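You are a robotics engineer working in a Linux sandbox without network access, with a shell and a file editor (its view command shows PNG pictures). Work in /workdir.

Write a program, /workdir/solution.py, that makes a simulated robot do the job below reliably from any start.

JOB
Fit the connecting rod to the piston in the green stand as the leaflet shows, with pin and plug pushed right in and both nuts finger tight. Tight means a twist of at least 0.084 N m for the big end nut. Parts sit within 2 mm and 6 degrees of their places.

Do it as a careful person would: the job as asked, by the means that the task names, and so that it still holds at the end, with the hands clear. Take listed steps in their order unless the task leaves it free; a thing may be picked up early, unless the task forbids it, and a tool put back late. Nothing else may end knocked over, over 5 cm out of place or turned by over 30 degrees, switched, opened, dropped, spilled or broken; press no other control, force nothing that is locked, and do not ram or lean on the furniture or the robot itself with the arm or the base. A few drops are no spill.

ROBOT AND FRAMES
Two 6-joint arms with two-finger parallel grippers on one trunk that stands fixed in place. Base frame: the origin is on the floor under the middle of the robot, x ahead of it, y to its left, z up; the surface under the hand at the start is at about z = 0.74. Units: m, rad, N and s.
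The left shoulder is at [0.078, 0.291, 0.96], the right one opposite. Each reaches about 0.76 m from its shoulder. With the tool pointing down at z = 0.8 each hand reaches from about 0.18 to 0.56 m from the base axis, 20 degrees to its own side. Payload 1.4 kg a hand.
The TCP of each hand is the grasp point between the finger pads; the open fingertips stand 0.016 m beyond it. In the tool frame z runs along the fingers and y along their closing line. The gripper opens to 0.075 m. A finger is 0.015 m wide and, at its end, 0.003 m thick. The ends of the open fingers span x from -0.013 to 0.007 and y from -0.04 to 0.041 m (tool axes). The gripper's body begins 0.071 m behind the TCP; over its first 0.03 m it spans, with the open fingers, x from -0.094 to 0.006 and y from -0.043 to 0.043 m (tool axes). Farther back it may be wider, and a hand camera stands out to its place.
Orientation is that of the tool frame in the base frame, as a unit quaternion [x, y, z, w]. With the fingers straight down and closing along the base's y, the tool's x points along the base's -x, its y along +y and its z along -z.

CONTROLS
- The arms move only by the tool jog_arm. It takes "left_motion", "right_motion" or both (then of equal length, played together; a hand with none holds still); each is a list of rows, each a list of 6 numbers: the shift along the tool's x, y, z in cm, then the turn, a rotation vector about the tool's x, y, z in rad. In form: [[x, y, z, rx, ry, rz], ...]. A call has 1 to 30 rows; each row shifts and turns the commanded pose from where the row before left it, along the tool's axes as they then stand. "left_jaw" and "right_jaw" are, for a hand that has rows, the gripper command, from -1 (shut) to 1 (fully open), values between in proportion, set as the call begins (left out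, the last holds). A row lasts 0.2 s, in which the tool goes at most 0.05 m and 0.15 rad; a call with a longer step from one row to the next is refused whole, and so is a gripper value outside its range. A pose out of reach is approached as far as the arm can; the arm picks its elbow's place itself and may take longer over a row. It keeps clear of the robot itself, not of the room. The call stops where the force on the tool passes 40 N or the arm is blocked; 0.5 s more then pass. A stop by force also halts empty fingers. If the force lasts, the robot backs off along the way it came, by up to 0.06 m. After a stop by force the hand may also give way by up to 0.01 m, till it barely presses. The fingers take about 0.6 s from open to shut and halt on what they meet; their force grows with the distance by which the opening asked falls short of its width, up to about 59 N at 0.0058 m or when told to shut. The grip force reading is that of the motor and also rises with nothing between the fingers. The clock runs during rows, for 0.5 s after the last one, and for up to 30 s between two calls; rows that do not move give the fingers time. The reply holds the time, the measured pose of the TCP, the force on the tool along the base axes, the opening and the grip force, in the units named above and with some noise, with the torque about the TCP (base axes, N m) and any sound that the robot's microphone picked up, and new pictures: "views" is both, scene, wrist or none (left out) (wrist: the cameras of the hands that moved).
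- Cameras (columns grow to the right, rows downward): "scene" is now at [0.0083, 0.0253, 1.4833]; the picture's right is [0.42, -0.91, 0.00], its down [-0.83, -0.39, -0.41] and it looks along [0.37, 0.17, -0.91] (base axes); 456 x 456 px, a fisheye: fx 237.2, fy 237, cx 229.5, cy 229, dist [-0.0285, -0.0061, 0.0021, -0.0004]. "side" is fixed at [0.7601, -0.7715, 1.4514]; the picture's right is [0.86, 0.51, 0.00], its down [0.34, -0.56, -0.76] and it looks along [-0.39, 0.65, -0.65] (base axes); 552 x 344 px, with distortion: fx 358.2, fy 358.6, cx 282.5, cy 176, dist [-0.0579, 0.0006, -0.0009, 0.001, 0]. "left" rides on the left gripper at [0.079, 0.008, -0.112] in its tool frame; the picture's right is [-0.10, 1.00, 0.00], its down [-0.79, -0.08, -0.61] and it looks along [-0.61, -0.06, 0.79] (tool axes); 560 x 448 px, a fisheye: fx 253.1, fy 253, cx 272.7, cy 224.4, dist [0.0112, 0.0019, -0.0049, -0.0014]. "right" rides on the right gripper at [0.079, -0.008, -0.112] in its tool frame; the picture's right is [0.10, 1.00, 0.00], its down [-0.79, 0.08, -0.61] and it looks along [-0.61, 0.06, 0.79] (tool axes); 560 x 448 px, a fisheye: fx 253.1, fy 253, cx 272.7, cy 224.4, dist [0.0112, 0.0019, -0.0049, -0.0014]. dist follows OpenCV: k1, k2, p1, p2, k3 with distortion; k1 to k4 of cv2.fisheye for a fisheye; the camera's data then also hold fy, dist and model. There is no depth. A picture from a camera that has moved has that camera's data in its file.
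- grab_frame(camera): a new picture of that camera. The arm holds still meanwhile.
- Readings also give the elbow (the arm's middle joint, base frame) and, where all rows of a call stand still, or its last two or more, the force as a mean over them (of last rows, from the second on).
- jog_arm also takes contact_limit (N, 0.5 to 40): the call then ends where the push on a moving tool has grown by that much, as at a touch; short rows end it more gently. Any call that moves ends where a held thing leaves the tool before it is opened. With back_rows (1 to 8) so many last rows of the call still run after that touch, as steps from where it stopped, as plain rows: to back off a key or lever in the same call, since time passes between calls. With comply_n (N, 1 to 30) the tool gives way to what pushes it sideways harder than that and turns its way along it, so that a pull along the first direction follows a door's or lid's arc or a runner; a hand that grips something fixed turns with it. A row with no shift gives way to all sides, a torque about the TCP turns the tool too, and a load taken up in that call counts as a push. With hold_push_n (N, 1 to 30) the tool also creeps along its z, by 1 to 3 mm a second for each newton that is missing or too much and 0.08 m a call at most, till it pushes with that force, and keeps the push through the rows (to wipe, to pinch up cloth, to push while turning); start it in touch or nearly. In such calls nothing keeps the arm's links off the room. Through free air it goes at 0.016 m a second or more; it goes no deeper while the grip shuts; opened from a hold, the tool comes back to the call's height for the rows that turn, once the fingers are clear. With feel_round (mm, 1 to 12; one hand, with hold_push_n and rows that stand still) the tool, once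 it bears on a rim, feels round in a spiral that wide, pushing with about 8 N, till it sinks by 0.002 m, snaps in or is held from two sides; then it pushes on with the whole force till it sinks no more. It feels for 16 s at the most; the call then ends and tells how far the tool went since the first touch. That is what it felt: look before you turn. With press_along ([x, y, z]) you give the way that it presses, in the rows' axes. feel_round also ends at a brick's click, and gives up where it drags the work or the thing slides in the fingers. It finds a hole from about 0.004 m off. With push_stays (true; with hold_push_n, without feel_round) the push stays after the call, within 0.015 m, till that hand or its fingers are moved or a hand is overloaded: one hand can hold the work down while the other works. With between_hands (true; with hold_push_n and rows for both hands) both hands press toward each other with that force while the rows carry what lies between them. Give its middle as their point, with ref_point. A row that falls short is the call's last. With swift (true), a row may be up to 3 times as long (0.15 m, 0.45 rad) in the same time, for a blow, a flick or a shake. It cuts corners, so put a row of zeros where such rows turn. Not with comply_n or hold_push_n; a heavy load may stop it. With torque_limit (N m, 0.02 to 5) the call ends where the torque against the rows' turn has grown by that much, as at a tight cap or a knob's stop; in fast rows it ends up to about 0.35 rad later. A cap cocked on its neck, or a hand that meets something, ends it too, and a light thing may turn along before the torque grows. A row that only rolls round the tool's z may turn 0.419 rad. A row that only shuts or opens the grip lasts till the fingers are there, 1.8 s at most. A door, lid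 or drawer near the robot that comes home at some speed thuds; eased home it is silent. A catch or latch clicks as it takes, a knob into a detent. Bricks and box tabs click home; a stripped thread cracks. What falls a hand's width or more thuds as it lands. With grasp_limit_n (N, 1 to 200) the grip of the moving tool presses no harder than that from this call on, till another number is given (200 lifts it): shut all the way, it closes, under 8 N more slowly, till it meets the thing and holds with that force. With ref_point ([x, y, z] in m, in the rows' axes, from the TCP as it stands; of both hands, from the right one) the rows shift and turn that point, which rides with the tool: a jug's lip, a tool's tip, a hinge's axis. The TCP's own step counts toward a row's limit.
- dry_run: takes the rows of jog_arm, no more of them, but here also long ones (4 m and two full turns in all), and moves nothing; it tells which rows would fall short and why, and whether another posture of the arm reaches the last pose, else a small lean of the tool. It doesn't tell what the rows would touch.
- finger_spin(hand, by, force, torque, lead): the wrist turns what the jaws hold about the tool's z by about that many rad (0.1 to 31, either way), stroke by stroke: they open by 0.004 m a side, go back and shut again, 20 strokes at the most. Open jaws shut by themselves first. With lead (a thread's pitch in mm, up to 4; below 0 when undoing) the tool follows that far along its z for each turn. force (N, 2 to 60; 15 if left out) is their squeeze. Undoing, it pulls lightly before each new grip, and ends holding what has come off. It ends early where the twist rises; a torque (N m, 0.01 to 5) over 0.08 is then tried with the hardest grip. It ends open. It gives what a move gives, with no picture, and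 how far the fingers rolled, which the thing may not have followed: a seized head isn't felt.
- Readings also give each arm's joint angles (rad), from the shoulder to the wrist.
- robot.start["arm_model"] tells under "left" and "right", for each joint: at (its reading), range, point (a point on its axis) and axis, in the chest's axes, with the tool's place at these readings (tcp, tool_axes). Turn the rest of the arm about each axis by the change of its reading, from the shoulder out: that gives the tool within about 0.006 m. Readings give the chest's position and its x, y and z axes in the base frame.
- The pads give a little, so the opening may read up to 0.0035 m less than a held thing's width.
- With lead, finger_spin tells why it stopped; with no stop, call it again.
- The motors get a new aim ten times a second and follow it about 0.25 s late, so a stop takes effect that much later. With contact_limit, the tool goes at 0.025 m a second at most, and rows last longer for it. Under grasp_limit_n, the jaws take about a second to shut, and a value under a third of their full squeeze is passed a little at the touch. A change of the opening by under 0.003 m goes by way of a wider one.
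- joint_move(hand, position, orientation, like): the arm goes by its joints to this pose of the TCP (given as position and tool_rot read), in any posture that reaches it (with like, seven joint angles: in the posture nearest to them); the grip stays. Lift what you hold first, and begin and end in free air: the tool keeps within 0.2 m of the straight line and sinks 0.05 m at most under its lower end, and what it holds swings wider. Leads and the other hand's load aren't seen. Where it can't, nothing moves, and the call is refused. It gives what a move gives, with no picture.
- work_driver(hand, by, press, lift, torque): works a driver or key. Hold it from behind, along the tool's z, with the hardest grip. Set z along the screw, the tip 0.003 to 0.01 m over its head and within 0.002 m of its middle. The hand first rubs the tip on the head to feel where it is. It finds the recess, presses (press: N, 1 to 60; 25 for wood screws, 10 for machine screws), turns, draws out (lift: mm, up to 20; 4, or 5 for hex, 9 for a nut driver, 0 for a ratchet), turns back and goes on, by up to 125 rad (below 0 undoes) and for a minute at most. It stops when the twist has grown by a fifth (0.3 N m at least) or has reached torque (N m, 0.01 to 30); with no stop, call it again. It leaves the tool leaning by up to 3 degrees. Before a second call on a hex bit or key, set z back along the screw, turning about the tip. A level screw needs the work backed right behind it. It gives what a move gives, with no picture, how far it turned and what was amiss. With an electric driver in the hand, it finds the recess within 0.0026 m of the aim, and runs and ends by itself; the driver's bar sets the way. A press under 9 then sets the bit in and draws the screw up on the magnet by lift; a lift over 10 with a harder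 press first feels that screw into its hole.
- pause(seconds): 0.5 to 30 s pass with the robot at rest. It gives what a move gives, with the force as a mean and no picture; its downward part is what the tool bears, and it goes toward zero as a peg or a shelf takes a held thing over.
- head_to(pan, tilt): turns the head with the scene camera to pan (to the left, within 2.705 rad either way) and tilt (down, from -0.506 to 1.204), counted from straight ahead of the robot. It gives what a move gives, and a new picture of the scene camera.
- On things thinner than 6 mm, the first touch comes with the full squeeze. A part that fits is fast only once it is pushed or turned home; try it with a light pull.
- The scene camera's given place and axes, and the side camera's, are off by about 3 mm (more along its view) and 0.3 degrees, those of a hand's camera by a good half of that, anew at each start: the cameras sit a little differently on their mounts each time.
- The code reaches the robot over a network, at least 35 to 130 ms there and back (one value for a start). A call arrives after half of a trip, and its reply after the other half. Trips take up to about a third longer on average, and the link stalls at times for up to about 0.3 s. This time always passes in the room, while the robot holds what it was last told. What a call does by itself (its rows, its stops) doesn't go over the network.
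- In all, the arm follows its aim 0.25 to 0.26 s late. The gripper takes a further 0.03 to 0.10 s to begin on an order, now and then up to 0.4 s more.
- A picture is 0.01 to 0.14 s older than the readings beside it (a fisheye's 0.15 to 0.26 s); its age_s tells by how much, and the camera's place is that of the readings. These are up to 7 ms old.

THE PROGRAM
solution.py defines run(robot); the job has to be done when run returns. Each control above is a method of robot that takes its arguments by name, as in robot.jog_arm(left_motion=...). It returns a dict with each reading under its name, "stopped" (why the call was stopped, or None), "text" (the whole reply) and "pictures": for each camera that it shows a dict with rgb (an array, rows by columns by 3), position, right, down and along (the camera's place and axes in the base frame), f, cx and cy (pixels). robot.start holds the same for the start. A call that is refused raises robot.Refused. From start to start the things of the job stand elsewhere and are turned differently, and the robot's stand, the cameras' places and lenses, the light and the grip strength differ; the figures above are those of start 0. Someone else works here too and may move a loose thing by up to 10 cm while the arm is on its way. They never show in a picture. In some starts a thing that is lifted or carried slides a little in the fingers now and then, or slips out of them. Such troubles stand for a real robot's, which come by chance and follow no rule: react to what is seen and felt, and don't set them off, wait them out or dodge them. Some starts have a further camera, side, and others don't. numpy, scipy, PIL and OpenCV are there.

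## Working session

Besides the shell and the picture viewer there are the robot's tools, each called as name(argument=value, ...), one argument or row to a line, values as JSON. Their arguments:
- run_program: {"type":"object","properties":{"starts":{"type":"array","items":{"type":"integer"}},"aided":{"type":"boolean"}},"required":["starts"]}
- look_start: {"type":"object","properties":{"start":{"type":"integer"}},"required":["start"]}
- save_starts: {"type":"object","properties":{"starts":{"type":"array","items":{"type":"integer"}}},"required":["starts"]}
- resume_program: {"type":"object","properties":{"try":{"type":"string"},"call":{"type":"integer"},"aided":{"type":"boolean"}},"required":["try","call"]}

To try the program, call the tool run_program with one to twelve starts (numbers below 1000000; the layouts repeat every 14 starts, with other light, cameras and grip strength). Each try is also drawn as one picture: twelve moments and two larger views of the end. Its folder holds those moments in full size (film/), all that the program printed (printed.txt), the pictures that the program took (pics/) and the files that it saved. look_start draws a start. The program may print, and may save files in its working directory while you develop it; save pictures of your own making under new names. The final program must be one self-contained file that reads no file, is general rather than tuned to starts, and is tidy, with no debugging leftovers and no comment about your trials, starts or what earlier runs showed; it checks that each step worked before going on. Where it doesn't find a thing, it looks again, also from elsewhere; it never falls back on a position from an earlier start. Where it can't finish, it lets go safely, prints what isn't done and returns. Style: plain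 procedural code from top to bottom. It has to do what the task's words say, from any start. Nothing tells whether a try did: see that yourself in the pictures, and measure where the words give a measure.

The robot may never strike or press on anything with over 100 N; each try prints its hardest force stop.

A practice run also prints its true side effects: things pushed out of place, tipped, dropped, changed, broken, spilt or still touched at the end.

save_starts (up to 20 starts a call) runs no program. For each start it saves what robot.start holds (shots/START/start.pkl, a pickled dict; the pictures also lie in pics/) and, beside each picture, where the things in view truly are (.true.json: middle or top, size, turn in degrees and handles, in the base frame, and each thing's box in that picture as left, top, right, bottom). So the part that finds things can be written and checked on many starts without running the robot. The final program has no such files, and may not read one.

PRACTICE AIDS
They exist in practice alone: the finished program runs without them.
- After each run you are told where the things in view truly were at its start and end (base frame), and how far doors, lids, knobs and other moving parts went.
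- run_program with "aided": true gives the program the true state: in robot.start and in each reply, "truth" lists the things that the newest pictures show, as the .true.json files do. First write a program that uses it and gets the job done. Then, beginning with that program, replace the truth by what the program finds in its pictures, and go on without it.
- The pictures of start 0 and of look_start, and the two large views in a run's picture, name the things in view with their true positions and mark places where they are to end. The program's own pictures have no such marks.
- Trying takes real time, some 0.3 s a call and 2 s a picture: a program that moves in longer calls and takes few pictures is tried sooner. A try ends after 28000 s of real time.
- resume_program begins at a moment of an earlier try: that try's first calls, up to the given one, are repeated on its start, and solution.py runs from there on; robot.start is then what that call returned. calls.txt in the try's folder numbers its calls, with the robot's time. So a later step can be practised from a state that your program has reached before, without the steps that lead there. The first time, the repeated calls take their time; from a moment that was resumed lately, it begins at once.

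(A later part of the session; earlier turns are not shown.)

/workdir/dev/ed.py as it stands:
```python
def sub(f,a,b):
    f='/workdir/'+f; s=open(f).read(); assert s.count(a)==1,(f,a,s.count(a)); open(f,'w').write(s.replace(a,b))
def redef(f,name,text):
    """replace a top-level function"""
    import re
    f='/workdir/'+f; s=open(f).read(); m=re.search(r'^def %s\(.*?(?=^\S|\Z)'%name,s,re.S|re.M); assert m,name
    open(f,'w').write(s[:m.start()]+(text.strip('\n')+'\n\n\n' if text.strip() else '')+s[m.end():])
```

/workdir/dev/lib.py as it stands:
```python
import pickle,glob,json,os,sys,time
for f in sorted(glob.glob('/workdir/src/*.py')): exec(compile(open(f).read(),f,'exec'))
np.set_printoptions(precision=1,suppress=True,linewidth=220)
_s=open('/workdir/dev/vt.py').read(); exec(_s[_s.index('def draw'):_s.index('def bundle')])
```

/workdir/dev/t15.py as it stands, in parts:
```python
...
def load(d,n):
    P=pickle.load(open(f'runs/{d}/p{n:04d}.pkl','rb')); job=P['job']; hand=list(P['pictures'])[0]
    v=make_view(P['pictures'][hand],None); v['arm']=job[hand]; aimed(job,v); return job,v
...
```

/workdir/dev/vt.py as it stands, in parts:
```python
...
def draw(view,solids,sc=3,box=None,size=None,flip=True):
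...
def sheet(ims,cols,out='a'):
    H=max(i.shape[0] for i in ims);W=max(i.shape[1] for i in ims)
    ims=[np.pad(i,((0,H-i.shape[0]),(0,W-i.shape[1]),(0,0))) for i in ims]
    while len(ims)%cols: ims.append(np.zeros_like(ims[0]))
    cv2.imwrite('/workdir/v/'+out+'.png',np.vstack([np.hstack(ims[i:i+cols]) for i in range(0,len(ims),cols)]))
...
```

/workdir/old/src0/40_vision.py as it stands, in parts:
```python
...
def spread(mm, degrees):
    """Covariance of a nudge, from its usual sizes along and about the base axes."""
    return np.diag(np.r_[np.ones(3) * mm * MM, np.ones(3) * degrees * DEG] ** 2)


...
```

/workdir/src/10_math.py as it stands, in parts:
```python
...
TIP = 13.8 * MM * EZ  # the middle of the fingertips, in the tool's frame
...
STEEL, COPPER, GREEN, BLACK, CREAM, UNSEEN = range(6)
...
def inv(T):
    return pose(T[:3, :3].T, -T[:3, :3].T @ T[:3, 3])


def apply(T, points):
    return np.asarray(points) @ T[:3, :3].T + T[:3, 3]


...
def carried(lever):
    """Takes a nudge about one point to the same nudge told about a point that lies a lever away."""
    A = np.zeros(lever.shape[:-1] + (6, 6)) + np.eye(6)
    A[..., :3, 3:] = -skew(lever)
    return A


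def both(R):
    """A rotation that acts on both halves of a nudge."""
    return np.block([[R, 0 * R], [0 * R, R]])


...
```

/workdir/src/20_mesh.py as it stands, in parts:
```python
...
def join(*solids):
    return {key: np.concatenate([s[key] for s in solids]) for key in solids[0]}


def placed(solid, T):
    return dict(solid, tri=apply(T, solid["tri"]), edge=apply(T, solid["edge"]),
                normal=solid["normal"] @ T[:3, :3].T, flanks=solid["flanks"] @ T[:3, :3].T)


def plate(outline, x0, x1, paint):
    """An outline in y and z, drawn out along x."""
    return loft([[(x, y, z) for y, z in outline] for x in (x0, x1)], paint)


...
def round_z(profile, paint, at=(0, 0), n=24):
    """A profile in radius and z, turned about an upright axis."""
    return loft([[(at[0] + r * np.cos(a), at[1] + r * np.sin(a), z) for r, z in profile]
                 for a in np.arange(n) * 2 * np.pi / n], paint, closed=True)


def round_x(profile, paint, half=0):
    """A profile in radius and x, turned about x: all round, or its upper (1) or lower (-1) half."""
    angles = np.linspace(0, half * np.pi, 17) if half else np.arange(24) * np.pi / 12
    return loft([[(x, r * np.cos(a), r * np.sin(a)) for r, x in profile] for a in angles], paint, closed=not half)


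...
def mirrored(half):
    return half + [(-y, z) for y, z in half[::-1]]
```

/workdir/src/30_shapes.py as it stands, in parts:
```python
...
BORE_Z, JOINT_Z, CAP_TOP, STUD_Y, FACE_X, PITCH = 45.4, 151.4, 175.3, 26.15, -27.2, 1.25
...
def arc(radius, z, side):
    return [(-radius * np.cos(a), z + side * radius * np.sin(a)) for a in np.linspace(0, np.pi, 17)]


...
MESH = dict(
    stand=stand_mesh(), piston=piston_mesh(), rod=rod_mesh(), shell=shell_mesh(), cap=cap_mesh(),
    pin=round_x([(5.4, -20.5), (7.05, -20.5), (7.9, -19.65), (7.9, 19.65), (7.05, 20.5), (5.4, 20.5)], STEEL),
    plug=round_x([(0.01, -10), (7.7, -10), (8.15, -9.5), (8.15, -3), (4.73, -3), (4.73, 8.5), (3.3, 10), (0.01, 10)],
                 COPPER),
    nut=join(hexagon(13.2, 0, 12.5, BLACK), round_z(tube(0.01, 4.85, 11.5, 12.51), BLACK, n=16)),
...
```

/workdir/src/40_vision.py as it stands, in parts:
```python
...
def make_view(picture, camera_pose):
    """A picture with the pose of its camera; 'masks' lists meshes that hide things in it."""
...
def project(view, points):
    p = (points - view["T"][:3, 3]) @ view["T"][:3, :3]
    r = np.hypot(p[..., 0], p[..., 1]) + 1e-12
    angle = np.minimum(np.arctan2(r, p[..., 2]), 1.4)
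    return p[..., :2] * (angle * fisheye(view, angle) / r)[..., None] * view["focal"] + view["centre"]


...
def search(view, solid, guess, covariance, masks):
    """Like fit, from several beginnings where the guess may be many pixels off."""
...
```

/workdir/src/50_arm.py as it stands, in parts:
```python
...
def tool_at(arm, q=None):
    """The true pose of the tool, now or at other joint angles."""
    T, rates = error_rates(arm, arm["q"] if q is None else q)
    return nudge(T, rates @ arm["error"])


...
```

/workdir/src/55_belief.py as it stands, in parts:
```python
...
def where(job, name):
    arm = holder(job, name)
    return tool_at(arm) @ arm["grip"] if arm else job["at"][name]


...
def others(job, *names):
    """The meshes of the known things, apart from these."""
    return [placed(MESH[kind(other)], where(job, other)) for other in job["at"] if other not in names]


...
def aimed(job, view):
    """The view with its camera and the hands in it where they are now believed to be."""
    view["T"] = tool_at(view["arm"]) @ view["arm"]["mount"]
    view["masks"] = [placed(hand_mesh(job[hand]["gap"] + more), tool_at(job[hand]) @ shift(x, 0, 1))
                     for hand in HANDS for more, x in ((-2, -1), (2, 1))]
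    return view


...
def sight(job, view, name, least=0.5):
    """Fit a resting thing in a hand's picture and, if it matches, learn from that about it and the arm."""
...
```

```bash
cd /workdir; cat > dev/held4.py <<'EOF'
exec(open('/workdir/dev/lib.py').read())
log=lambda *a:None
for d in sys.argv[1:]:
    k=0;last=None
    for f in sorted(glob.glob(f'runs/{d}/p0[01]*.pkl')):
        P=pickle.load(open(f,'rb')); job=P['job']; hand=list(P['pictures'])[0]
        if hand=='scene': continue
        arm=job[hand]; name=arm['holds']
        k=k+1 if name==last else 0; last=name
        if name!='rod' or k!=1: continue
        v=make_view(P['pictures'][hand],None); v['arm']=arm
        sight(job,v,'stand'); aimed(job,v); g=where(job,'rod'); C=carried(g[:3,3]-apply(tool_at(arm),TIP))@both(g[:3,:3])
        t=[t for t in P['truth'] if 'conn' in t['name']][0]; row=[]
        for mm,dg in (((.2,.3,1.5),(1,.25,.2)),((.2,.3,1.5),(1,5,.2))):
            T,_,sc=search(v,MESH['rod'],g,spread(np.array(mm),np.array(dg),C),others(job,'rod'))
            L=inv(job['at']['stand'])@T; row+=['%.2f %5.1f'%(sc,np.degrees(np.arcsin(L[0,2])))]
        print(d,f[-8:-4],t['tilt'],*row,sep=' | ')
EOF
python3 dev/held4.py $(cd runs; ls -d 041_* 040_* 034_*); cat src/40_vision.py | sed -n '100,230p'
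```

```text
034_start100 | 0085 | 1 | 0.51  -0.5 | 0.56  -2.7
034_start101 | 0091 | 0 | 0.53  -0.2 | 0.62  -2.5
034_start102 | 0069 | 1 | 0.59  -0.1 | 0.65  -2.4
034_start103 | 0086 | 1 | 0.54  -0.4 | 0.60  -2.2
034_start105 | 0084 | 1 | 0.50  -0.8 | 0.57  -1.7
034_start106 | 0088 | 0 | 0.57  -0.5 | 0.62  -2.3
034_start107 | 0085 | 1 | 0.59  -0.8 | 0.64  -2.9
034_start108 | 0071 | 0 | 0.59  -0.1 | 0.63  -2.6
034_start109 | 0087 | 1 | 0.58  -0.5 | 0.62  -2.4
034_start111 | 0090 | 0 | 0.56   0.0 | 0.62  -2.0
034_start98 | 0104 | 0 | 0.59  -0.2 | 0.58  -1.3
034_start99 | 0088 | 4 | 0.55  -0.6 | 0.56  -1.7
040_start112 | 0086 | 1 | 0.61  -0.3 | 0.66  -2.6
040_start113 | 0086 | 2 | 0.64  -0.3 | 0.63  -0.2
040_start114 | 0084 | 1 | 0.59  -0.4 | 0.61  -2.6
040_start115 | 0085 | 1 | 0.55   0.1 | 0.56  -1.9
040_start116 | 0072 | 1 | 0.54  -0.1 | 0.61  -2.9
040_start118 | 0094 | 0 | 0.58   0.1 | 0.63  -2.0
040_start119 | 0084 | 2 | 0.56  -0.6 | 0.52   1.0
040_start121 | 0088 | 1 | 0.58  -0.6 | 0.65  -3.0
040_start122 | 0072 | 1 | 0.58  -0.3 | 0.58  -2.4
040_start123 | 0084 | 0 | 0.57  -0.2 | 0.62  -2.2
040_start124 | 0085 | 1 | 0.52  -0.3 | 0.55  -1.7
040_start125 | 0084 | 0 | 0.57  -0.1 | 0.63  -2.4
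041_start126 | 0090 | 8 | 0.55  -0.1 | 0.59   5.9
041_start126 | 0162 | 2 | 0.68  -0.5 | 0.68  -0.2
041_start127 | 0085 | 1 | 0.58  -0.7 | 0.64  -3.0
041_start129 | 0096 | 5 | 0.57   0.3 | 0.60   4.0
041_start129 | 0171 | 1 | 0.56  -0.7 | 0.61  -3.1
041_start130 | 0068 | 2 | 0.56   0.2 | 0.58   1.7
041_start131 | 0086 | 1 | 0.54  -0.2 | 0.62  -2.5
041_start132 | 0087 | 3 | 0.57  -0.2 | 0.55   1.7
041_start133 | 0084 | 1 | 0.53  -0.6 | 0.59  -2.4
041_start134 | 0085 | 1 | 0.63  -0.3 | 0.68  -2.4
041_start135 | 0097 | 1 | 0.59  -0.3 | 0.58  -1.7
041_start136 | 0070 | 2 | 0.59  -0.2 | 0.58  -4.0
041_start137 | 0091 | 0 | 0.60  -0.4 | 0.61  -1.8
041_start139 | 0093 | 0 | 0.53  -0.5 | 0.61  -1.7
    line = samples["pixel"][:, None] + offsets[:, None] * normal[:, None]
    tangent = (normal[:, ::-1] * [1, -1])[:, None]
    profile = sum(lookup(view["image"], line + side * tangent) for side in (-1.2, 0, 1.2)) / 3
    profile = profile ** 2 / (2 * profile.mean((1, 2), keepdims=True) + 2)
    slope = profile[:, 3:] - profile[:, :-3]
    grey = slope.mean(2, keepdims=True)
    slope = np.sqrt(grey[..., 0] ** 2 + 3 * ((slope - grey) ** 2).mean(2))
    before, here, after = slope[:, :-2], slope[:, 1:-1], slope[:, 2:]
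    offsets = (offsets[3:] + offsets[:-3])[1:-1] / 2
    clear = here ** 2 / (here ** 2 + (2 + 2 * view["grain"]) ** 2)
    merit = ((here >= before) & (here > after)) * clear * here ** 0.3 * np.exp(-(offsets / reach) ** 2)
    best = (np.arange(len(merit)), merit.argmax(1))
    peak = 0.5 * (after - before)[best] / np.maximum((2 * here - before - after)[best], 1e-6)
    return offsets[best[1]] + step * np.clip(peak, -0.5, 0.5), clear[best] ** 2 * (merit[best] > 0)


def crowded(samples):
    """Samples with another edge so near that the picture blurs the two into one."""
    apart = samples["pixel"][None] - samples["pixel"][:, None]
    normal = samples["normal"]
    across = np.abs((apart * normal[:, None]).sum(2))
    return ((across > 0.6) & (across < 2.8) & (norm(apart) < 3.2) & (np.abs(normal @ normal.T) > 0.9)).any(1)


def pixel_rates(view, samples, about):
    """How far each sample moves along its normal (px) as its solid is nudged about a point."""
    point, normal = samples["point"], samples["normal"]
    rate = np.stack([((project(view, point + 1e-5 * e) - samples["pixel"]) * normal).sum(1) for e in np.eye(3)], 1)
    return np.hstack([rate, np.cross(point - about, rate)]) / 1e-5


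def edge_terms(view, solid, masks, reach):
    """Samples of a placed solid, their offsets to the picture's edges (px), and their weights."""
    samples = edge_samples(view, solid, masks, spacing=2.0 if reach < 3 else 3.0)
    if "only" in view:
        keep = samples["rim"] & (samples["paint"] == view["only"])
        samples = {key: value[keep] for key, value in samples.items()}
    if not len(samples["point"]):
        return samples, np.zeros(0), np.zeros(0)
    offset, clear = edge_offsets(view, samples, reach)
    trust = np.where(crowded(samples), 0.15, 1.0) * np.where(samples["rim"], 1.0, 0.5)
    samples["match"] = np.sqrt(clear) * np.exp(-0.5 * (offset / 0.7) ** 2)
    samples["trust"] = trust
    return samples, offset, clear * trust


def fit(views, solid, guess, covariance, masks=(), reaches=(7, 5, 4, 3, 2.5, 2, 2), begin=None):
    """The pose of a solid, near the guess, that lays its edges on those in the views.

    Returns the pose, the information that the pictures hold about it, and the share of edges that match."""
    T = guess if begin is None else begin
    stiffness = np.linalg.inv(covariance)
    for reach in reaches:
        here = placed(solid, T)
        terms = [(view, *edge_terms(view, here, masks, reach)) for view in views]
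        terms = [t for t in terms if len(t[2])]
        if sum(len(t[2]) for t in terms) < 8:
            return guess, np.zeros((6, 6)), 0.0
        rates = np.vstack([pixel_rates(view, samples, T[:3, 3]) for view, samples, _, _ in terms])
        offset, weight = (np.concatenate([t[i] for t in terms]) for i in (2, 3))
        step = np.zeros(6)
        for scale in reach * np.array([0.6, 0.4, 0.25, 0.25]):
            w = weight / (1 + ((offset - rates @ step) / scale) ** 2) ** 2 / (0.3 * reach) ** 2
            information = rates.T @ (rates * w[:, None])
            step = np.linalg.solve(information + stiffness, rates.T @ (w * offset) + stiffness @ between(T, guess))
        T = nudge(T, step)
    match, trust = (np.concatenate([t[1][key] for t in terms]) for key in ("match", "trust"))
    return T, information, float(match @ trust / trust.sum())


def search(view, solid, guess, covariance, masks):
    """Like fit, from several beginnings where the guess may be many pixels off."""
    middle = apply(guess, solid["edge"].mean((0, 1)))
    pixel = project(view, middle)
    rates = (project(view, middle + 1e-4 * np.eye(3)) - pixel).T / 1e-4 @ carried(middle - guess[:3, 3])[:3]
    doubt = np.sqrt(np.linalg.eigvalsh(rates @ covariance @ rates.T)[-1])
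    masks = [m for m in masks if overlap(view, placed(solid, guess), m, 3 * doubt + 8)]
    samples = edge_samples(view, placed(solid, guess), masks)
    if doubt < 2.5 or not len(samples["point"]):
        return fit([view], solid, guess, covariance, masks, reaches=(5, 4, 3, 2.5, 2, 2))
    steps = likely_shifts(view, samples, int(min(3 * doubt, 60)))
    fits = [fit([view], solid, guess, covariance, masks, begin=swung(view, guess, pixel, step)) for step in steps]
    return max(fits, key=lambda f: f[2] - 0.004 * between(guess, f[0]) @ np.linalg.solve(covariance, between(guess, f[0])))


def overlap(view, a, b, border):
    a, b = project(view, a["edge"][:, 0]), project(view, b["edge"][:, 0])
    return (a.min(0) < b.max(0) + border).all() and (b.min(0) < a.max(0) + border).all()


def edge_maps(view):
    """The cosine and sine of twice the direction of the picture's edges, scaled by how clear they are."""
    if not view["edges"]:
        image = cv2.GaussianBlur(view["image"], (0, 0), 0.8)
        dx, dy = (cv2.Sobel(image, cv2.CV_32F, *order) / 8 for order in ((1, 0), (0, 1)))
        xx, xy, yy = (dx * dx).sum(2), (dx * dy).sum(2), (dy * dy).sum(2)
        floor = 3 * (1 + view["grain"]) ** 2
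        view["edges"] = [cv2.GaussianBlur(np.float32(x / (xx + yy + floor)), (0, 0), 1.0) for x in (xx - yy, 2 * xy)]
    return view["edges"]


def gathered(shade, pixels, weights, reach):
    """For each shift up to the reach, what the weighted pixels gather from a one-channel image."""
    spots = np.round(pixels).astype(int)
    low = spots.min(0)
    stamp = np.zeros(np.ptp(spots, axis=0)[::-1] + 1, np.float32)
    np.add.at(stamp, tuple((spots - low).T[::-1]), weights)
    size = np.array(stamp.shape[::-1]) + 2 * reach
    patch = cv2.warpAffine(shade, np.c_[np.eye(2), reach - low], tuple(map(int, size)), flags=cv2.INTER_NEAREST)
    return cv2.matchTemplate(patch, stamp, cv2.TM_CCORR)


def likely_shifts(view, samples, reach):
    """No shift, and the two shifts (px) that lay the samples best on the picture's edges."""
    x, y = samples["normal"].T
    total = sum(gathered(shade, samples["pixel"], weights, reach)
                for shade, weights in zip(edge_maps(view), (x * x - y * y, 2 * x * y)))
    steps = [np.zeros(2)]
    for _ in range(2):
        at = cv2.minMaxLoc(total)[3]
        cv2.circle(total, at, 6, -1e9, -1)
        steps += [np.subtract(at, reach)] * int(norm(np.subtract(at, reach)) > 3)
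    return steps


def swung(view, T, pixel, step):
    """T swung about the camera so that what showed at a pixel shows a step away."""
    a, b = rays(view, np.array([pixel, pixel + step]))
    return turn(unit(np.cross(a, b)) * np.arccos(min(a @ b, 1)), view["T"][:3, 3]) @ T
```

```bash
cd /workdir; python3 dev/pv.py 040_start118 94 041_start137 91 names=rod zoom=rod m=5 size=600x1000 cols=2 sight=stand >/dev/null
```

```text
(no output)
```

View /workdir/v/a.png

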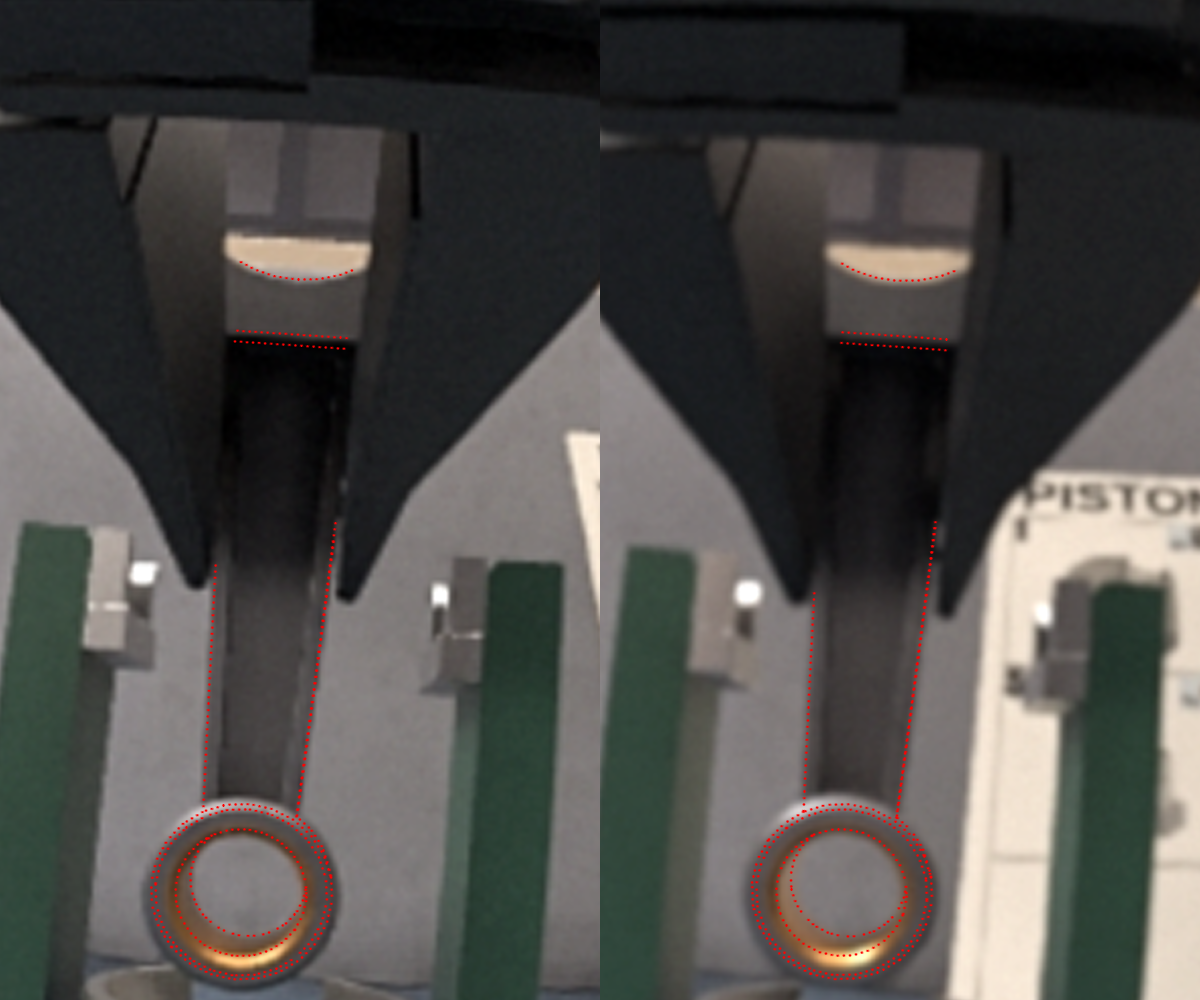

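```bash
cd /workdir; cat > dev/held5.py <<'EOF'
exec(open('/workdir/dev/lib.py').read())
log=lambda *a:None
cache='/tmp/h5.pkl'
if not os.path.exists(cache):
  S=[]
  for d in sys.argv[1:]:
    k=0;last=None
    for f in sorted(glob.glob(f'runs/{d}/p0[01]*.pkl')):
        P=pickle.load(open(f,'rb')); job=P['job']; hand=list(P['pictures'])[0]
        if hand=='scene': continue
        arm=job[hand]; name=arm['holds']
        k=k+1 if name==last else 0; last=name
        if name!='rod' or k>2: continue
        v=make_view(P['pictures'][hand],None); v['arm']=arm
        if k: sight(job,v,'stand')
        else: S.append([d.split('start')[1]])
        aimed(job,v); S[-1].append((job,v,[t for t in P['truth'] if 'conn' in t['name']][0]))
  pickle.dump(S,open(cache,'wb'))
S=pickle.load(open(cache,'rb'))
def mesh(ro=12.1,ri=8.7,ch=.7,arcr=17.23,sh=79.6,w0=6.28,w1=9.74):
    big_end = mirrored([(33, 106), (33, 90.3), (21.2, 90.3), (10.15, sh)]) + arc(arcr, 106, -1)
    eye = [(ri, -8.7), (ro-ch, -8.7), (ro, -8.7+ch), (ro, 8.7-ch), (ro-ch, 8.7), (ri, 8.7)]
    stud = [(0.01, 106), (3.8, 106), (3.8, 145), (2.8, 146), (0.01, 146)]
    return join(plate(big_end, -9.1, 9.1, STEEL), plate(mirrored([(w0, 9), (w1, sh+.01)]), -5.1, 5.1, STEEL),
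                round_x(eye, STEEL), *[round_z(stud, UNSEEN, (0, y), 12) for y in (-STUD_Y, STUD_Y)])
def one(M,job,v,G,mm,dg):
    arm=v['arm']; g=tool_at(arm)@G; C=carried(g[:3,3]-apply(tool_at(arm),TIP))@both(g[:3,:3])
    T,_,sc=search(v,M,g,spread(np.array(mm),np.array(dg),C),others(job,'rod'))
    return inv(tool_at(arm))@T,sc,np.degrees(np.arcsin((inv(job['at']['stand'])@T)[0,2]))
if __name__=='__main__':
    good=[s for s in S if s[2][2]['tilt']<=1][::2]
    def f(**p):
        M=mesh(**p); a=np.array([one(M,j,v,v['arm']['grip'],(.2,.3,1.5),(1,.25,.2))[1] for _,_,(j,v,t),_ in good]); b=np.array([one(M,j,v,v['arm']['grip'],(.2,.3,1.5),(1,5,.2))[1:] for _,_,(j,v,t),_ in good])
        print(p,'frozen %.3f free %.3f slant %.2f sd %.2f'%(a.mean(),*b.mean(0),b[:,1].std()))
    f()
    for ro in (12.3,12.5,12.7): f(ro=ro)
    for ri in (8.5,8.9,9.1,9.3): f(ro=12.5,ri=ri)
    for ch in (.1,1.3): f(ro=12.5,ri=9,ch=ch)
    for w0 in (6.0,6.5): f(ro=12.5,ri=9,w0=w0)
    for sh in (79.2,80): f(ro=12.5,ri=9,sh=sh)
    for a in (16.9,17.6): f(ro=12.5,ri=9,arcr=a)
EOF
python3 dev/held5.py $(cd runs; ls -d 041_* 040_* 034_*)
```

```text
Traceback (most recent call last):
  File "/workdir/dev/held5.py", line 31, in <module>
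    good=[s for s in S if s[2][2]['tilt']<=1][::2]
                          ~^^^
IndexError: list index out of range
```

```bash
cd /workdir; sed -i "s/^S=pickle.load(open(cache,'rb'))/S=[s for s in pickle.load(open(cache,'rb')) if len(s)==4]/" dev/held5.py; python3 dev/held5.py
```

```text
{} frozen 0.562 free 0.609 slant -2.36 sd 0.52
{'ro': 12.3} frozen 0.571 free 0.614 slant -2.36 sd 0.47
{'ro': 12.5} frozen 0.575 free 0.619 slant -2.40 sd 0.46
{'ro': 12.7} frozen 0.583 free 0.624 slant -2.40 sd 0.43
{'ro': 12.5, 'ri': 8.5} frozen 0.612 free 0.639 slant -1.50 sd 0.39
{'ro': 12.5, 'ri': 8.9} frozen 0.563 free 0.610 slant -3.28 sd 0.64
{'ro': 12.5, 'ri': 9.1} frozen 0.551 free 0.613 slant -4.19 sd 0.67
{'ro': 12.5, 'ri': 9.3} frozen 0.527 free 0.602 slant -5.15 sd 0.59
{'ro': 12.5, 'ri': 9, 'ch': 0.1} frozen 0.535 free 0.538 slant 0.22 sd 1.51
{'ro': 12.5, 'ri': 9, 'ch': 1.3} frozen 0.554 free 0.613 slant -3.92 sd 0.40
{'ro': 12.5, 'ri': 9, 'w0': 6.0} frozen 0.518 free 0.547 slant -3.56 sd 0.62
{'ro': 12.5, 'ri': 9, 'w0': 6.5} frozen 0.618 free 0.682 slant -3.70 sd 0.75
{'ro': 12.5, 'ri': 9, 'sh': 79.2} frozen 0.560 free 0.609 slant -3.68 sd 0.75
{'ro': 12.5, 'ri': 9, 'sh': 80} frozen 0.559 free 0.614 slant -3.63 sd 0.85
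{'ro': 12.5, 'ri': 9, 'arcr': 16.9} frozen 0.554 free 0.606 slant -3.50 sd 1.03
{'ro': 12.5, 'ri': 9, 'arcr': 17.6} frozen 0.572 free 0.605 slant -3.77 sd 0.62
```

```bash
cd /workdir; cat > /tmp/h6.py <<'EOF'
__name__='x'
exec(open('/workdir/dev/held5.py').read())
good=[s for s in S if s[2][2]['tilt']<=1][::2]
def f(show=False,**p):
    M=mesh(**p); b=np.array([one(M,j,v,v['arm']['grip'],(.2,.3,1.5),(1,3,.2))[1:] for _,_,(j,v,t),_ in good])
    a=np.array([one(M,j,v,v['arm']['grip'],(1.5,1,1.5),(2,4,2))[1] for _,(j,v,t),_,_ in good])
    if show: print(p,'first %.3f free %.3f slant %.2f sd %.2f'%(a.mean(),*b.mean(0),b[:,1].std()))
    return a.mean()+b[:,0].mean()-0.01*abs(b[:,1].mean())
p=dict(ro=12.6,ri=8.2,ch=.7,arcr=17.4,sh=79.6,w0=6.55,w1=9.74); f(True); best=f(True,**p)
for step in (.3,.15):
    for k in p:
        for s in (step,-step):
            while True:
                q=dict(p); q[k]=round(q[k]+s,2); r=f(**q)
                if r>best+0.002: best,p=r,q
                else: break
    f(True,**p)
M=mesh(**p)
for s in S:
    (j0,v0,t0),(j,v,t),(j2,v2,t2)=s[1:]
    G,s0,_=one(M,j0,v0,v0['arm']['grip'],(1.5,1,1.5),(2,4,2))
    G,s1,a1=one(M,j,v,G,(.2,.3,1.5),(1,3,.2)); G,s2,a2=one(M,j2,v2,G,(.07,.1,.5),(.35,1,.07))
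    print(s[0],t['tilt'],t2['tilt'],'%.2f | %.2f %.1f | %.2f %.1f'%(s0,s1,a1,s2,a2), np.round(apply(inv(G),TIP)*1e3,1))
EOF
time python3 /tmp/h6.py
```

```text
{} first 0.791 free 0.610 slant -2.33 sd 0.49
{'ro': 12.6, 'ri': 8.2, 'ch': 0.7, 'arcr': 17.4, 'sh': 79.6, 'w0': 6.55, 'w1': 9.74} first 0.634 free 0.739 slant -0.32 sd 0.40
{'ro': 13.2, 'ri': 9.1, 'ch': 0.7, 'arcr': 17.1, 'sh': 79.6, 'w0': 6.55, 'w1': 9.44} first 0.798 free 0.696 slant -3.95 sd 0.83
{'ro': 13.2, 'ri': 9.1, 'ch': 0.7, 'arcr': 17.1, 'sh': 79.6, 'w0': 6.55, 'w1': 9.59} first 0.786 free 0.716 slant -3.95 sd 0.84
100 1 0 0.78 | 0.59 -4.1 | 0.55 -4.0 [-0.3 -0.1 48.2]
101 0 0 0.82 | 0.72 -4.6 | 0.71 -4.3 [ 0.7 -0.2 46.8]
102 1 1 0.80 | 0.70 -4.5 | 0.70 -4.6 [ 0.   0.2 47.7]
103 1 1 0.84 | 0.70 -4.0 | 0.69 -3.5 [-0.2 -0.2 49.2]
105 1 1 0.72 | 0.65 -4.4 | 0.65 -3.6 [ 0.4  0.1 46.7]
106 0 0 0.79 | 0.73 -4.2 | 0.72 -3.6 [-0.1 -0.2 47.6]
107 1 0 0.80 | 0.70 -4.8 | 0.72 -4.2 [ 0.5  0.3 46.2]
108 0 0 0.83 | 0.71 -4.5 | 0.71 -4.1 [-0.6 -0.4 49.2]
109 1 0 0.77 | 0.69 -4.3 | 0.68 -3.9 [ 0.3  0.3 47.9]
111 0 1 0.78 | 0.70 -3.9 | 0.71 -4.2 [ 0.3 -0.2 46.2]
98 0 1 0.79 | 0.54 -4.0 | 0.53 -3.4 [-0.4  0.1 47.6]
99 4 3 0.57 | 0.55 0.8 | 0.56 1.6 [ 4.   0.1 47.9]
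112 1 0 0.80 | 0.76 -4.1 | 0.64 -3.6 [-0.4  0.1 46. ]
113 2 2 0.57 | 0.68 1.6 | 0.67 1.6 [ 0.4 -0.  47.3]
114 1 1 0.78 | 0.69 -4.2 | 0.69 -4.7 [ 0.3  0.3 47. ]
115 1 1 0.77 | 0.62 -3.7 | 0.60 -4.0 [ 0.6 -0.  46.6]
116 1 1 0.78 | 0.72 -4.7 | 0.70 -4.7 [ 0.6  0.  48. ]
118 0 0 0.81 | 0.70 -4.1 | 0.71 -4.0 [-0.3  0.  48.7]
119 2 0 0.71 | 0.57 -1.1 | 0.58 -0.7 [-0.3  0.4 45.7]
121 1 0 0.77 | 0.76 -3.5 | 0.75 -3.4 [ 0.8  0.2 46.5]
122 1 0 0.80 | 0.67 -4.7 | 0.67 -4.2 [ 0.4  0.3 47.5]
123 0 0 0.82 | 0.72 -3.9 | 0.71 -3.6 [ 0.3 -0.2 47.5]
124 1 1 0.77 | 0.70 -3.8 | 0.68 -3.6 [ 0.4  0.  49.2]
125 0 1 0.78 | 0.74 -4.3 | 0.74 -4.6 [ 0.6 -0.2 45.5]
126 8 8 0.76 | 0.62 4.6 | 0.56 5.9 [ 1.4  0.5 44.1]
126 2 3 0.76 | 0.73 -2.4 | 0.65 -1.1 [ 1.5  0.1 46.8]
127 1 0 0.79 | 0.75 -4.8 | 0.74 -4.3 [ 0.1  0.2 48.7]
129 5 5 0.81 | 0.67 2.7 | 0.63 2.4 [ 0.5 -0.1 44.8]
129 1 1 0.82 | 0.70 -5.0 | 0.68 -4.5 [ 0.6 -0.1 47. ]
130 2 2 0.77 | 0.64 -0.3 | 0.62 -0.2 [-0.2  0.2 45.4]
131 1 1 0.82 | 0.71 -4.7 | 0.72 -4.8 [ 0.7 -0.2 45.4]
132 3 3 0.75 | 0.67 0.3 | 0.66 0.9 [-0.7 -0.2 45.9]
133 1 0 0.79 | 0.61 -4.3 | 0.62 -3.6 [ 0.3  0.4 46.3]
134 1 0 0.79 | 0.76 -4.2 | 0.76 -3.7 [-0.6  0.2 48.3]
135 1 1 0.82 | 0.72 -3.7 | 0.71 -3.5 [-0.3 -0.3 48. ]
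136 2 1 0.72 | 0.46 1.8 | 0.47 2.5 [-2.9  0.  45.4]
137 0 1 0.81 | 0.64 -4.1 | 0.63 -3.4 [ 0.2 -0.2 46.2]
139 0 1 0.77 | 0.72 -3.7 | 0.70 -3.1 [ 0.2 -0.1 46.5]
real	1m47.109s
user	3m32.080s
sys	0m0.420s
```

```bash
cd /workdir; python3 - <<'EOF'
exec(open('dev/ed.py').read())
sub('dev/held5.py',"w1=9.74):","w1=9.74,rf=8.71,cd=.01,hw=8.7):")
sub('dev/held5.py',"eye = [(ri, -8.7), (ro-ch, -8.7), (ro, -8.7+ch), (ro, 8.7-ch), (ro-ch, 8.7), (ri, 8.7)]","eye = [(ri, cd-hw), (rf, -hw), (ro-ch, -hw), (ro, -hw+ch)]; eye+=[(r,-x) for r,x in eye[::-1]]")
EOF
sed -i 's/^p=dict.*; f(True); /p=dict(ro=13.1,ri=8.2,rf=9.1,cd=1.,ch=.7,arcr=17.2,sh=79.6,w0=6.55,w1=9.6); /' /tmp/h6.py; time python3 /tmp/h6.py
```

```text
{'ro': 13.1, 'ri': 8.2, 'rf': 9.1, 'cd': 1.0, 'ch': 0.7, 'arcr': 17.2, 'sh': 79.6, 'w0': 6.55, 'w1': 9.6} first 0.718 free 0.730 slant -0.45 sd 0.50
{'ro': 13.4, 'ri': 8.2, 'rf': 9.4, 'cd': 1.0, 'ch': 1.3, 'arcr': 16.9, 'sh': 79.6, 'w0': 6.55, 'w1': 9.6} first 0.756 free 0.748 slant -0.45 sd 0.52
{'ro': 13.55, 'ri': 8.2, 'rf': 9.4, 'cd': 0.85, 'ch': 1.3, 'arcr': 16.9, 'sh': 79.6, 'w0': 6.55, 'w1': 9.6} first 0.770 free 0.745 slant -0.64 sd 0.58
100 1 0 0.76 | 0.66 -1.0 | 0.63 -0.5 [ 0.3 -0.1 47.6]
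101 0 0 0.77 | 0.81 -0.7 | 0.80 -0.3 [ 1.1 -0.1 46.4]
102 1 1 0.81 | 0.77 -0.8 | 0.77 -0.7 [ 0.3  0.3 47.2]
103 1 1 0.78 | 0.77 -0.2 | 0.76 0.4 [-0.1 -0.3 48.6]
105 1 1 0.65 | 0.64 -1.1 | 0.64 -0.2 [ 0.3  0.3 46.3]
106 0 0 0.77 | 0.77 -0.5 | 0.77 0.1 [ 0.1 -0.3 47.1]
107 1 0 0.81 | 0.81 -1.3 | 0.83 -0.7 [ 1.   0.2 45.8]
108 0 0 0.84 | 0.82 -0.6 | 0.79 0.2 [-0.3 -0.2 48.7]
109 1 0 0.77 | 0.73 -0.8 | 0.74 -0.3 [ 0.5  0.2 47.4]
111 0 1 0.78 | 0.77 -0.2 | 0.77 -0.5 [ 0.8 -0.2 45.8]
98 0 1 0.82 | 0.68 -0.7 | 0.69 -0.5 [ 0.2  0.1 47.1]
99 4 3 0.69 | 0.73 -3.9 | 0.74 -3.1 [ 0.9  0.1 47.4]
112 1 0 0.79 | 0.81 -1.0 | 0.68 -0.2 [ 0.1  0.3 45.6]
113 2 2 0.60 | 0.71 1.7 | 0.73 1.7 [ 1.2  0.  48. ]
114 1 1 0.76 | 0.79 -0.6 | 0.79 -1.0 [ 0.8  0.  46.6]
115 1 1 0.73 | 0.73 0.0 | 0.74 -0.1 [ 1.  -0.  46.1]
116 1 1 0.82 | 0.77 -1.2 | 0.74 -1.0 [ 0.8  0.3 47.5]
118 0 0 0.78 | 0.78 -0.4 | 0.77 -0.4 [-0.  -0.2 48.2]
119 2 0 0.71 | 0.65 -2.0 | 0.67 -1.2 [ 0.5  0.4 46.5]
121 1 0 0.77 | 0.78 -2.3 | 0.80 -0.3 [ 1.6  0.1 46.2]
122 1 0 0.81 | 0.78 -0.9 | 0.77 -0.4 [ 0.7  0.2 47. ]
123 0 0 0.77 | 0.79 -0.1 | 0.79 0.3 [ 0.6 -0.1 47.1]
124 1 1 0.71 | 0.71 -0.1 | 0.68 0.0 [ 0.6 -0.4 48.7]
125 0 1 0.78 | 0.80 -0.4 | 0.81 -0.6 [ 1.1 -0.  45. ]
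126 8 8 0.78 | 0.64 3.7 | 0.53 4.5 [ 1.1  0.6 44.6]
126 2 3 0.78 | 0.74 1.4 | 0.69 2.5 [ 1.5  0.1 46.5]
127 1 0 0.76 | 0.79 -1.2 | 0.76 -0.5 [ 0.2 -0.1 48.2]
129 5 5 0.79 | 0.64 2.7 | 0.63 2.7 [ 0.9 -0.1 45.3]
129 1 1 0.80 | 0.76 -1.2 | 0.76 -0.8 [ 1.  -0.2 46.6]
130 2 2 0.79 | 0.64 -1.0 | 0.60 -0.9 [ 0.3  0.1 46.1]
131 1 1 0.77 | 0.77 -0.8 | 0.77 -0.9 [ 1.  -0.3 44.9]
132 3 3 0.74 | 0.72 0.0 | 0.71 0.2 [-0.2 -0.1 46.4]
133 1 0 0.76 | 0.69 -1.0 | 0.70 -0.1 [ 0.7  0.4 45.9]
134 1 0 0.80 | 0.82 -0.8 | 0.83 -0.4 [-0.3  0.1 47.9]
135 1 1 0.78 | 0.74 -0.3 | 0.73 0.1 [-0.3 -0.4 47.4]
136 2 1 0.77 | 0.76 -2.4 | 0.73 -1.8 [-0.6 -0.1 48. ]
137 0 1 0.73 | 0.74 0.0 | 0.75 0.6 [ 0.8 -0.2 45.8]
139 0 1 0.70 | 0.74 -0.3 | 0.67 0.4 [ 0.3 -0.2 46. ]
real	2m18.174s
user	4m33.224s
sys	0m0.613s
```

```bash
cd /workdir; cat > /tmp/h7.py <<'EOF'
__name__='x'
exec(open('/workdir/dev/held5.py').read())
p={'ro': 13.4, 'ri': 8.2, 'rf': 9.3, 'cd': 1.0, 'ch': 1.2, 'arcr': 17.0, 'sh': 79.6, 'w0': 6.55, 'w1': 9.6}
M=mesh(**p)
print('     ',' '.join('%4s'%s[0] for s in S)); print('true ',' '.join('%4d'%s[3][2]['tilt'] for s in S))
for c in ([(.2,.3,1.5),(1,3,.2)],[(.2,.3,1.5),(1,6,.2)],[(1,.3,1.5),(1,4,.2)]):
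    R=[]
    for s in S:
        (j0,v0,t0),(j,v,t),(j2,v2,t2)=s[1:]
        G,s0,_=one(M,j0,v0,v0['arm']['grip'],(1.5,1,1.5),(2,4,2))
        G,s1,a1=one(M,j,v,G,*c); G,s2,a2=one(M,j2,v2,G,*np.array(c)*.35); R.append((a1,a2,s2))
    for k in range(3): print('     ',' '.join(('%4.1f' if k<2 else '%4.2f')%r[k] for r in R))
ims=[]
for s in S:
    if s[3][2]['tilt']>=3 and s[0] in('126','129','132'):
        (j0,v0,t0),(j,v,t),(j2,v2,t2)=s[1:]
        G,s0,_=one(M,j0,v0,v0['arm']['grip'],(1.5,1,1.5),(2,4,2)); G,s1,a1=one(M,j,v,G,(.2,.3,1.5),(1,3,.2)); T=tool_at(v['arm'])@G
        px=project(v,apply(T,[[0,-.02,-.02],[0,.02,.1]])); ims.append(draw(v,[placed(M,T)],box=[*(px.min(0)-5),*(px.max(0)+5)],size=(350,900),flip=True))
sheet(ims,4)
EOF
time python3 /tmp/h7.py
```

```text
       100  101  102  103  105  106  107  108  109  111   98   99  112  113  114  115  116  118  119  121  122  123  124  125  126  126  127  129  129  130  131  132  133  134  135  136  137  139
true     0    0    1    1    1    0    0    0    0    1    1    3    0    2    1    1    1    0    0    0    0    0    1    1    8    3    0    5    1    2    1    3    0    0    1    1    1    1
      -0.8 -0.7 -0.8 -0.3 -1.1 -0.6 -1.2 -0.7 -0.5 -0.1 -0.7 -3.9 -0.8  1.7 -0.5 -0.0 -1.0 -0.5 -2.0 -2.1 -0.8  0.0 -0.1 -0.3  4.5  1.5 -1.2  2.9 -1.3 -0.6 -0.7  0.9 -0.3 -0.6 -0.3 -2.3 -0.0 -0.1
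      -0.4 -0.2 -0.5  0.4 -0.2  0.2 -0.6  0.2  0.0 -0.3 -0.4 -3.2 -0.2  1.7 -0.8 -0.2 -0.8 -0.4 -1.2 -0.0 -0.3  0.5  0.1 -0.4  5.4  2.6 -0.3  2.9 -0.7 -0.5 -0.5  1.1  0.7 -0.1 -0.0 -1.7  0.6  0.6
      0.64 0.79 0.78 0.76 0.64 0.77 0.84 0.78 0.78 0.79 0.70 0.75 0.69 0.73 0.80 0.74 0.75 0.78 0.66 0.75 0.77 0.80 0.64 0.82 0.49 0.70 0.77 0.63 0.77 0.61 0.78 0.71 0.66 0.83 0.73 0.73 0.73 0.68
      -0.7 -0.7 -0.8 -0.3 -0.8 -0.5 -1.2 -0.7 -0.5 -0.0 -0.7 -3.9 -0.8  1.7 -0.5 -0.0 -1.0 -0.5 -2.0 -2.1 -0.8 -0.0  0.0 -0.3  7.2  1.5 -1.0  3.1 -1.3  2.7 -0.8  1.0 -0.3 -0.6 -0.3 -2.4 -0.1  0.0
      -0.3 -0.2 -0.3  0.5 -0.3  0.2 -0.6  0.3  0.1 -0.3 -0.3 -3.2 -0.2  1.8 -0.8 -0.2 -0.7 -0.3 -1.2  0.4 -0.3  0.6  0.2 -0.3  7.9  2.7 -0.0  3.1 -0.6  3.0 -0.5  3.4  0.8 -0.0 -0.1 -1.7  0.6  0.7
      0.64 0.75 0.77 0.76 0.64 0.77 0.84 0.77 0.78 0.79 0.70 0.75 0.69 0.73 0.81 0.74 0.75 0.78 0.66 0.76 0.77 0.80 0.64 0.82 0.56 0.70 0.78 0.63 0.77 0.63 0.78 0.68 0.66 0.83 0.73 0.73 0.73 0.68
      -0.5 -0.6 -0.7 -0.2 -0.6 -0.4 -1.2 -0.7 -0.4  0.0 -0.2 -3.8 -0.7  1.8 -0.4  0.0 -0.9 -0.0 -2.1 -1.5 -0.6  0.0  0.1 -0.2  4.9  1.5 -1.0  3.8 -1.0  2.3 -0.7  2.1 -0.1 -0.6 -0.2 -2.3  0.4  0.3
      -0.0 -0.1 -0.3  0.5  0.3  0.3 -0.6  0.3  0.0 -0.2  0.0 -3.1  0.0  1.9 -0.6  0.0 -0.7 -0.1 -1.3  0.7 -0.1  0.6  0.5 -0.5  6.0  2.6  0.0  3.8 -0.5  2.5 -0.5  2.7  1.1  0.1  0.0 -1.6  1.2  1.1
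      0.64 0.74 0.78 0.76 0.61 0.77 0.84 0.77 0.78 0.79 0.72 0.76 0.69 0.74 0.81 0.76 0.75 0.78 0.66 0.76 0.77 0.80 0.64 0.82 0.52 0.70 0.77 0.63 0.77 0.63 0.78 0.68 0.66 0.84 0.72 0.75 0.74 0.68
real	0m30.722s
user	1m0.434s
sys	0m0.222s
```

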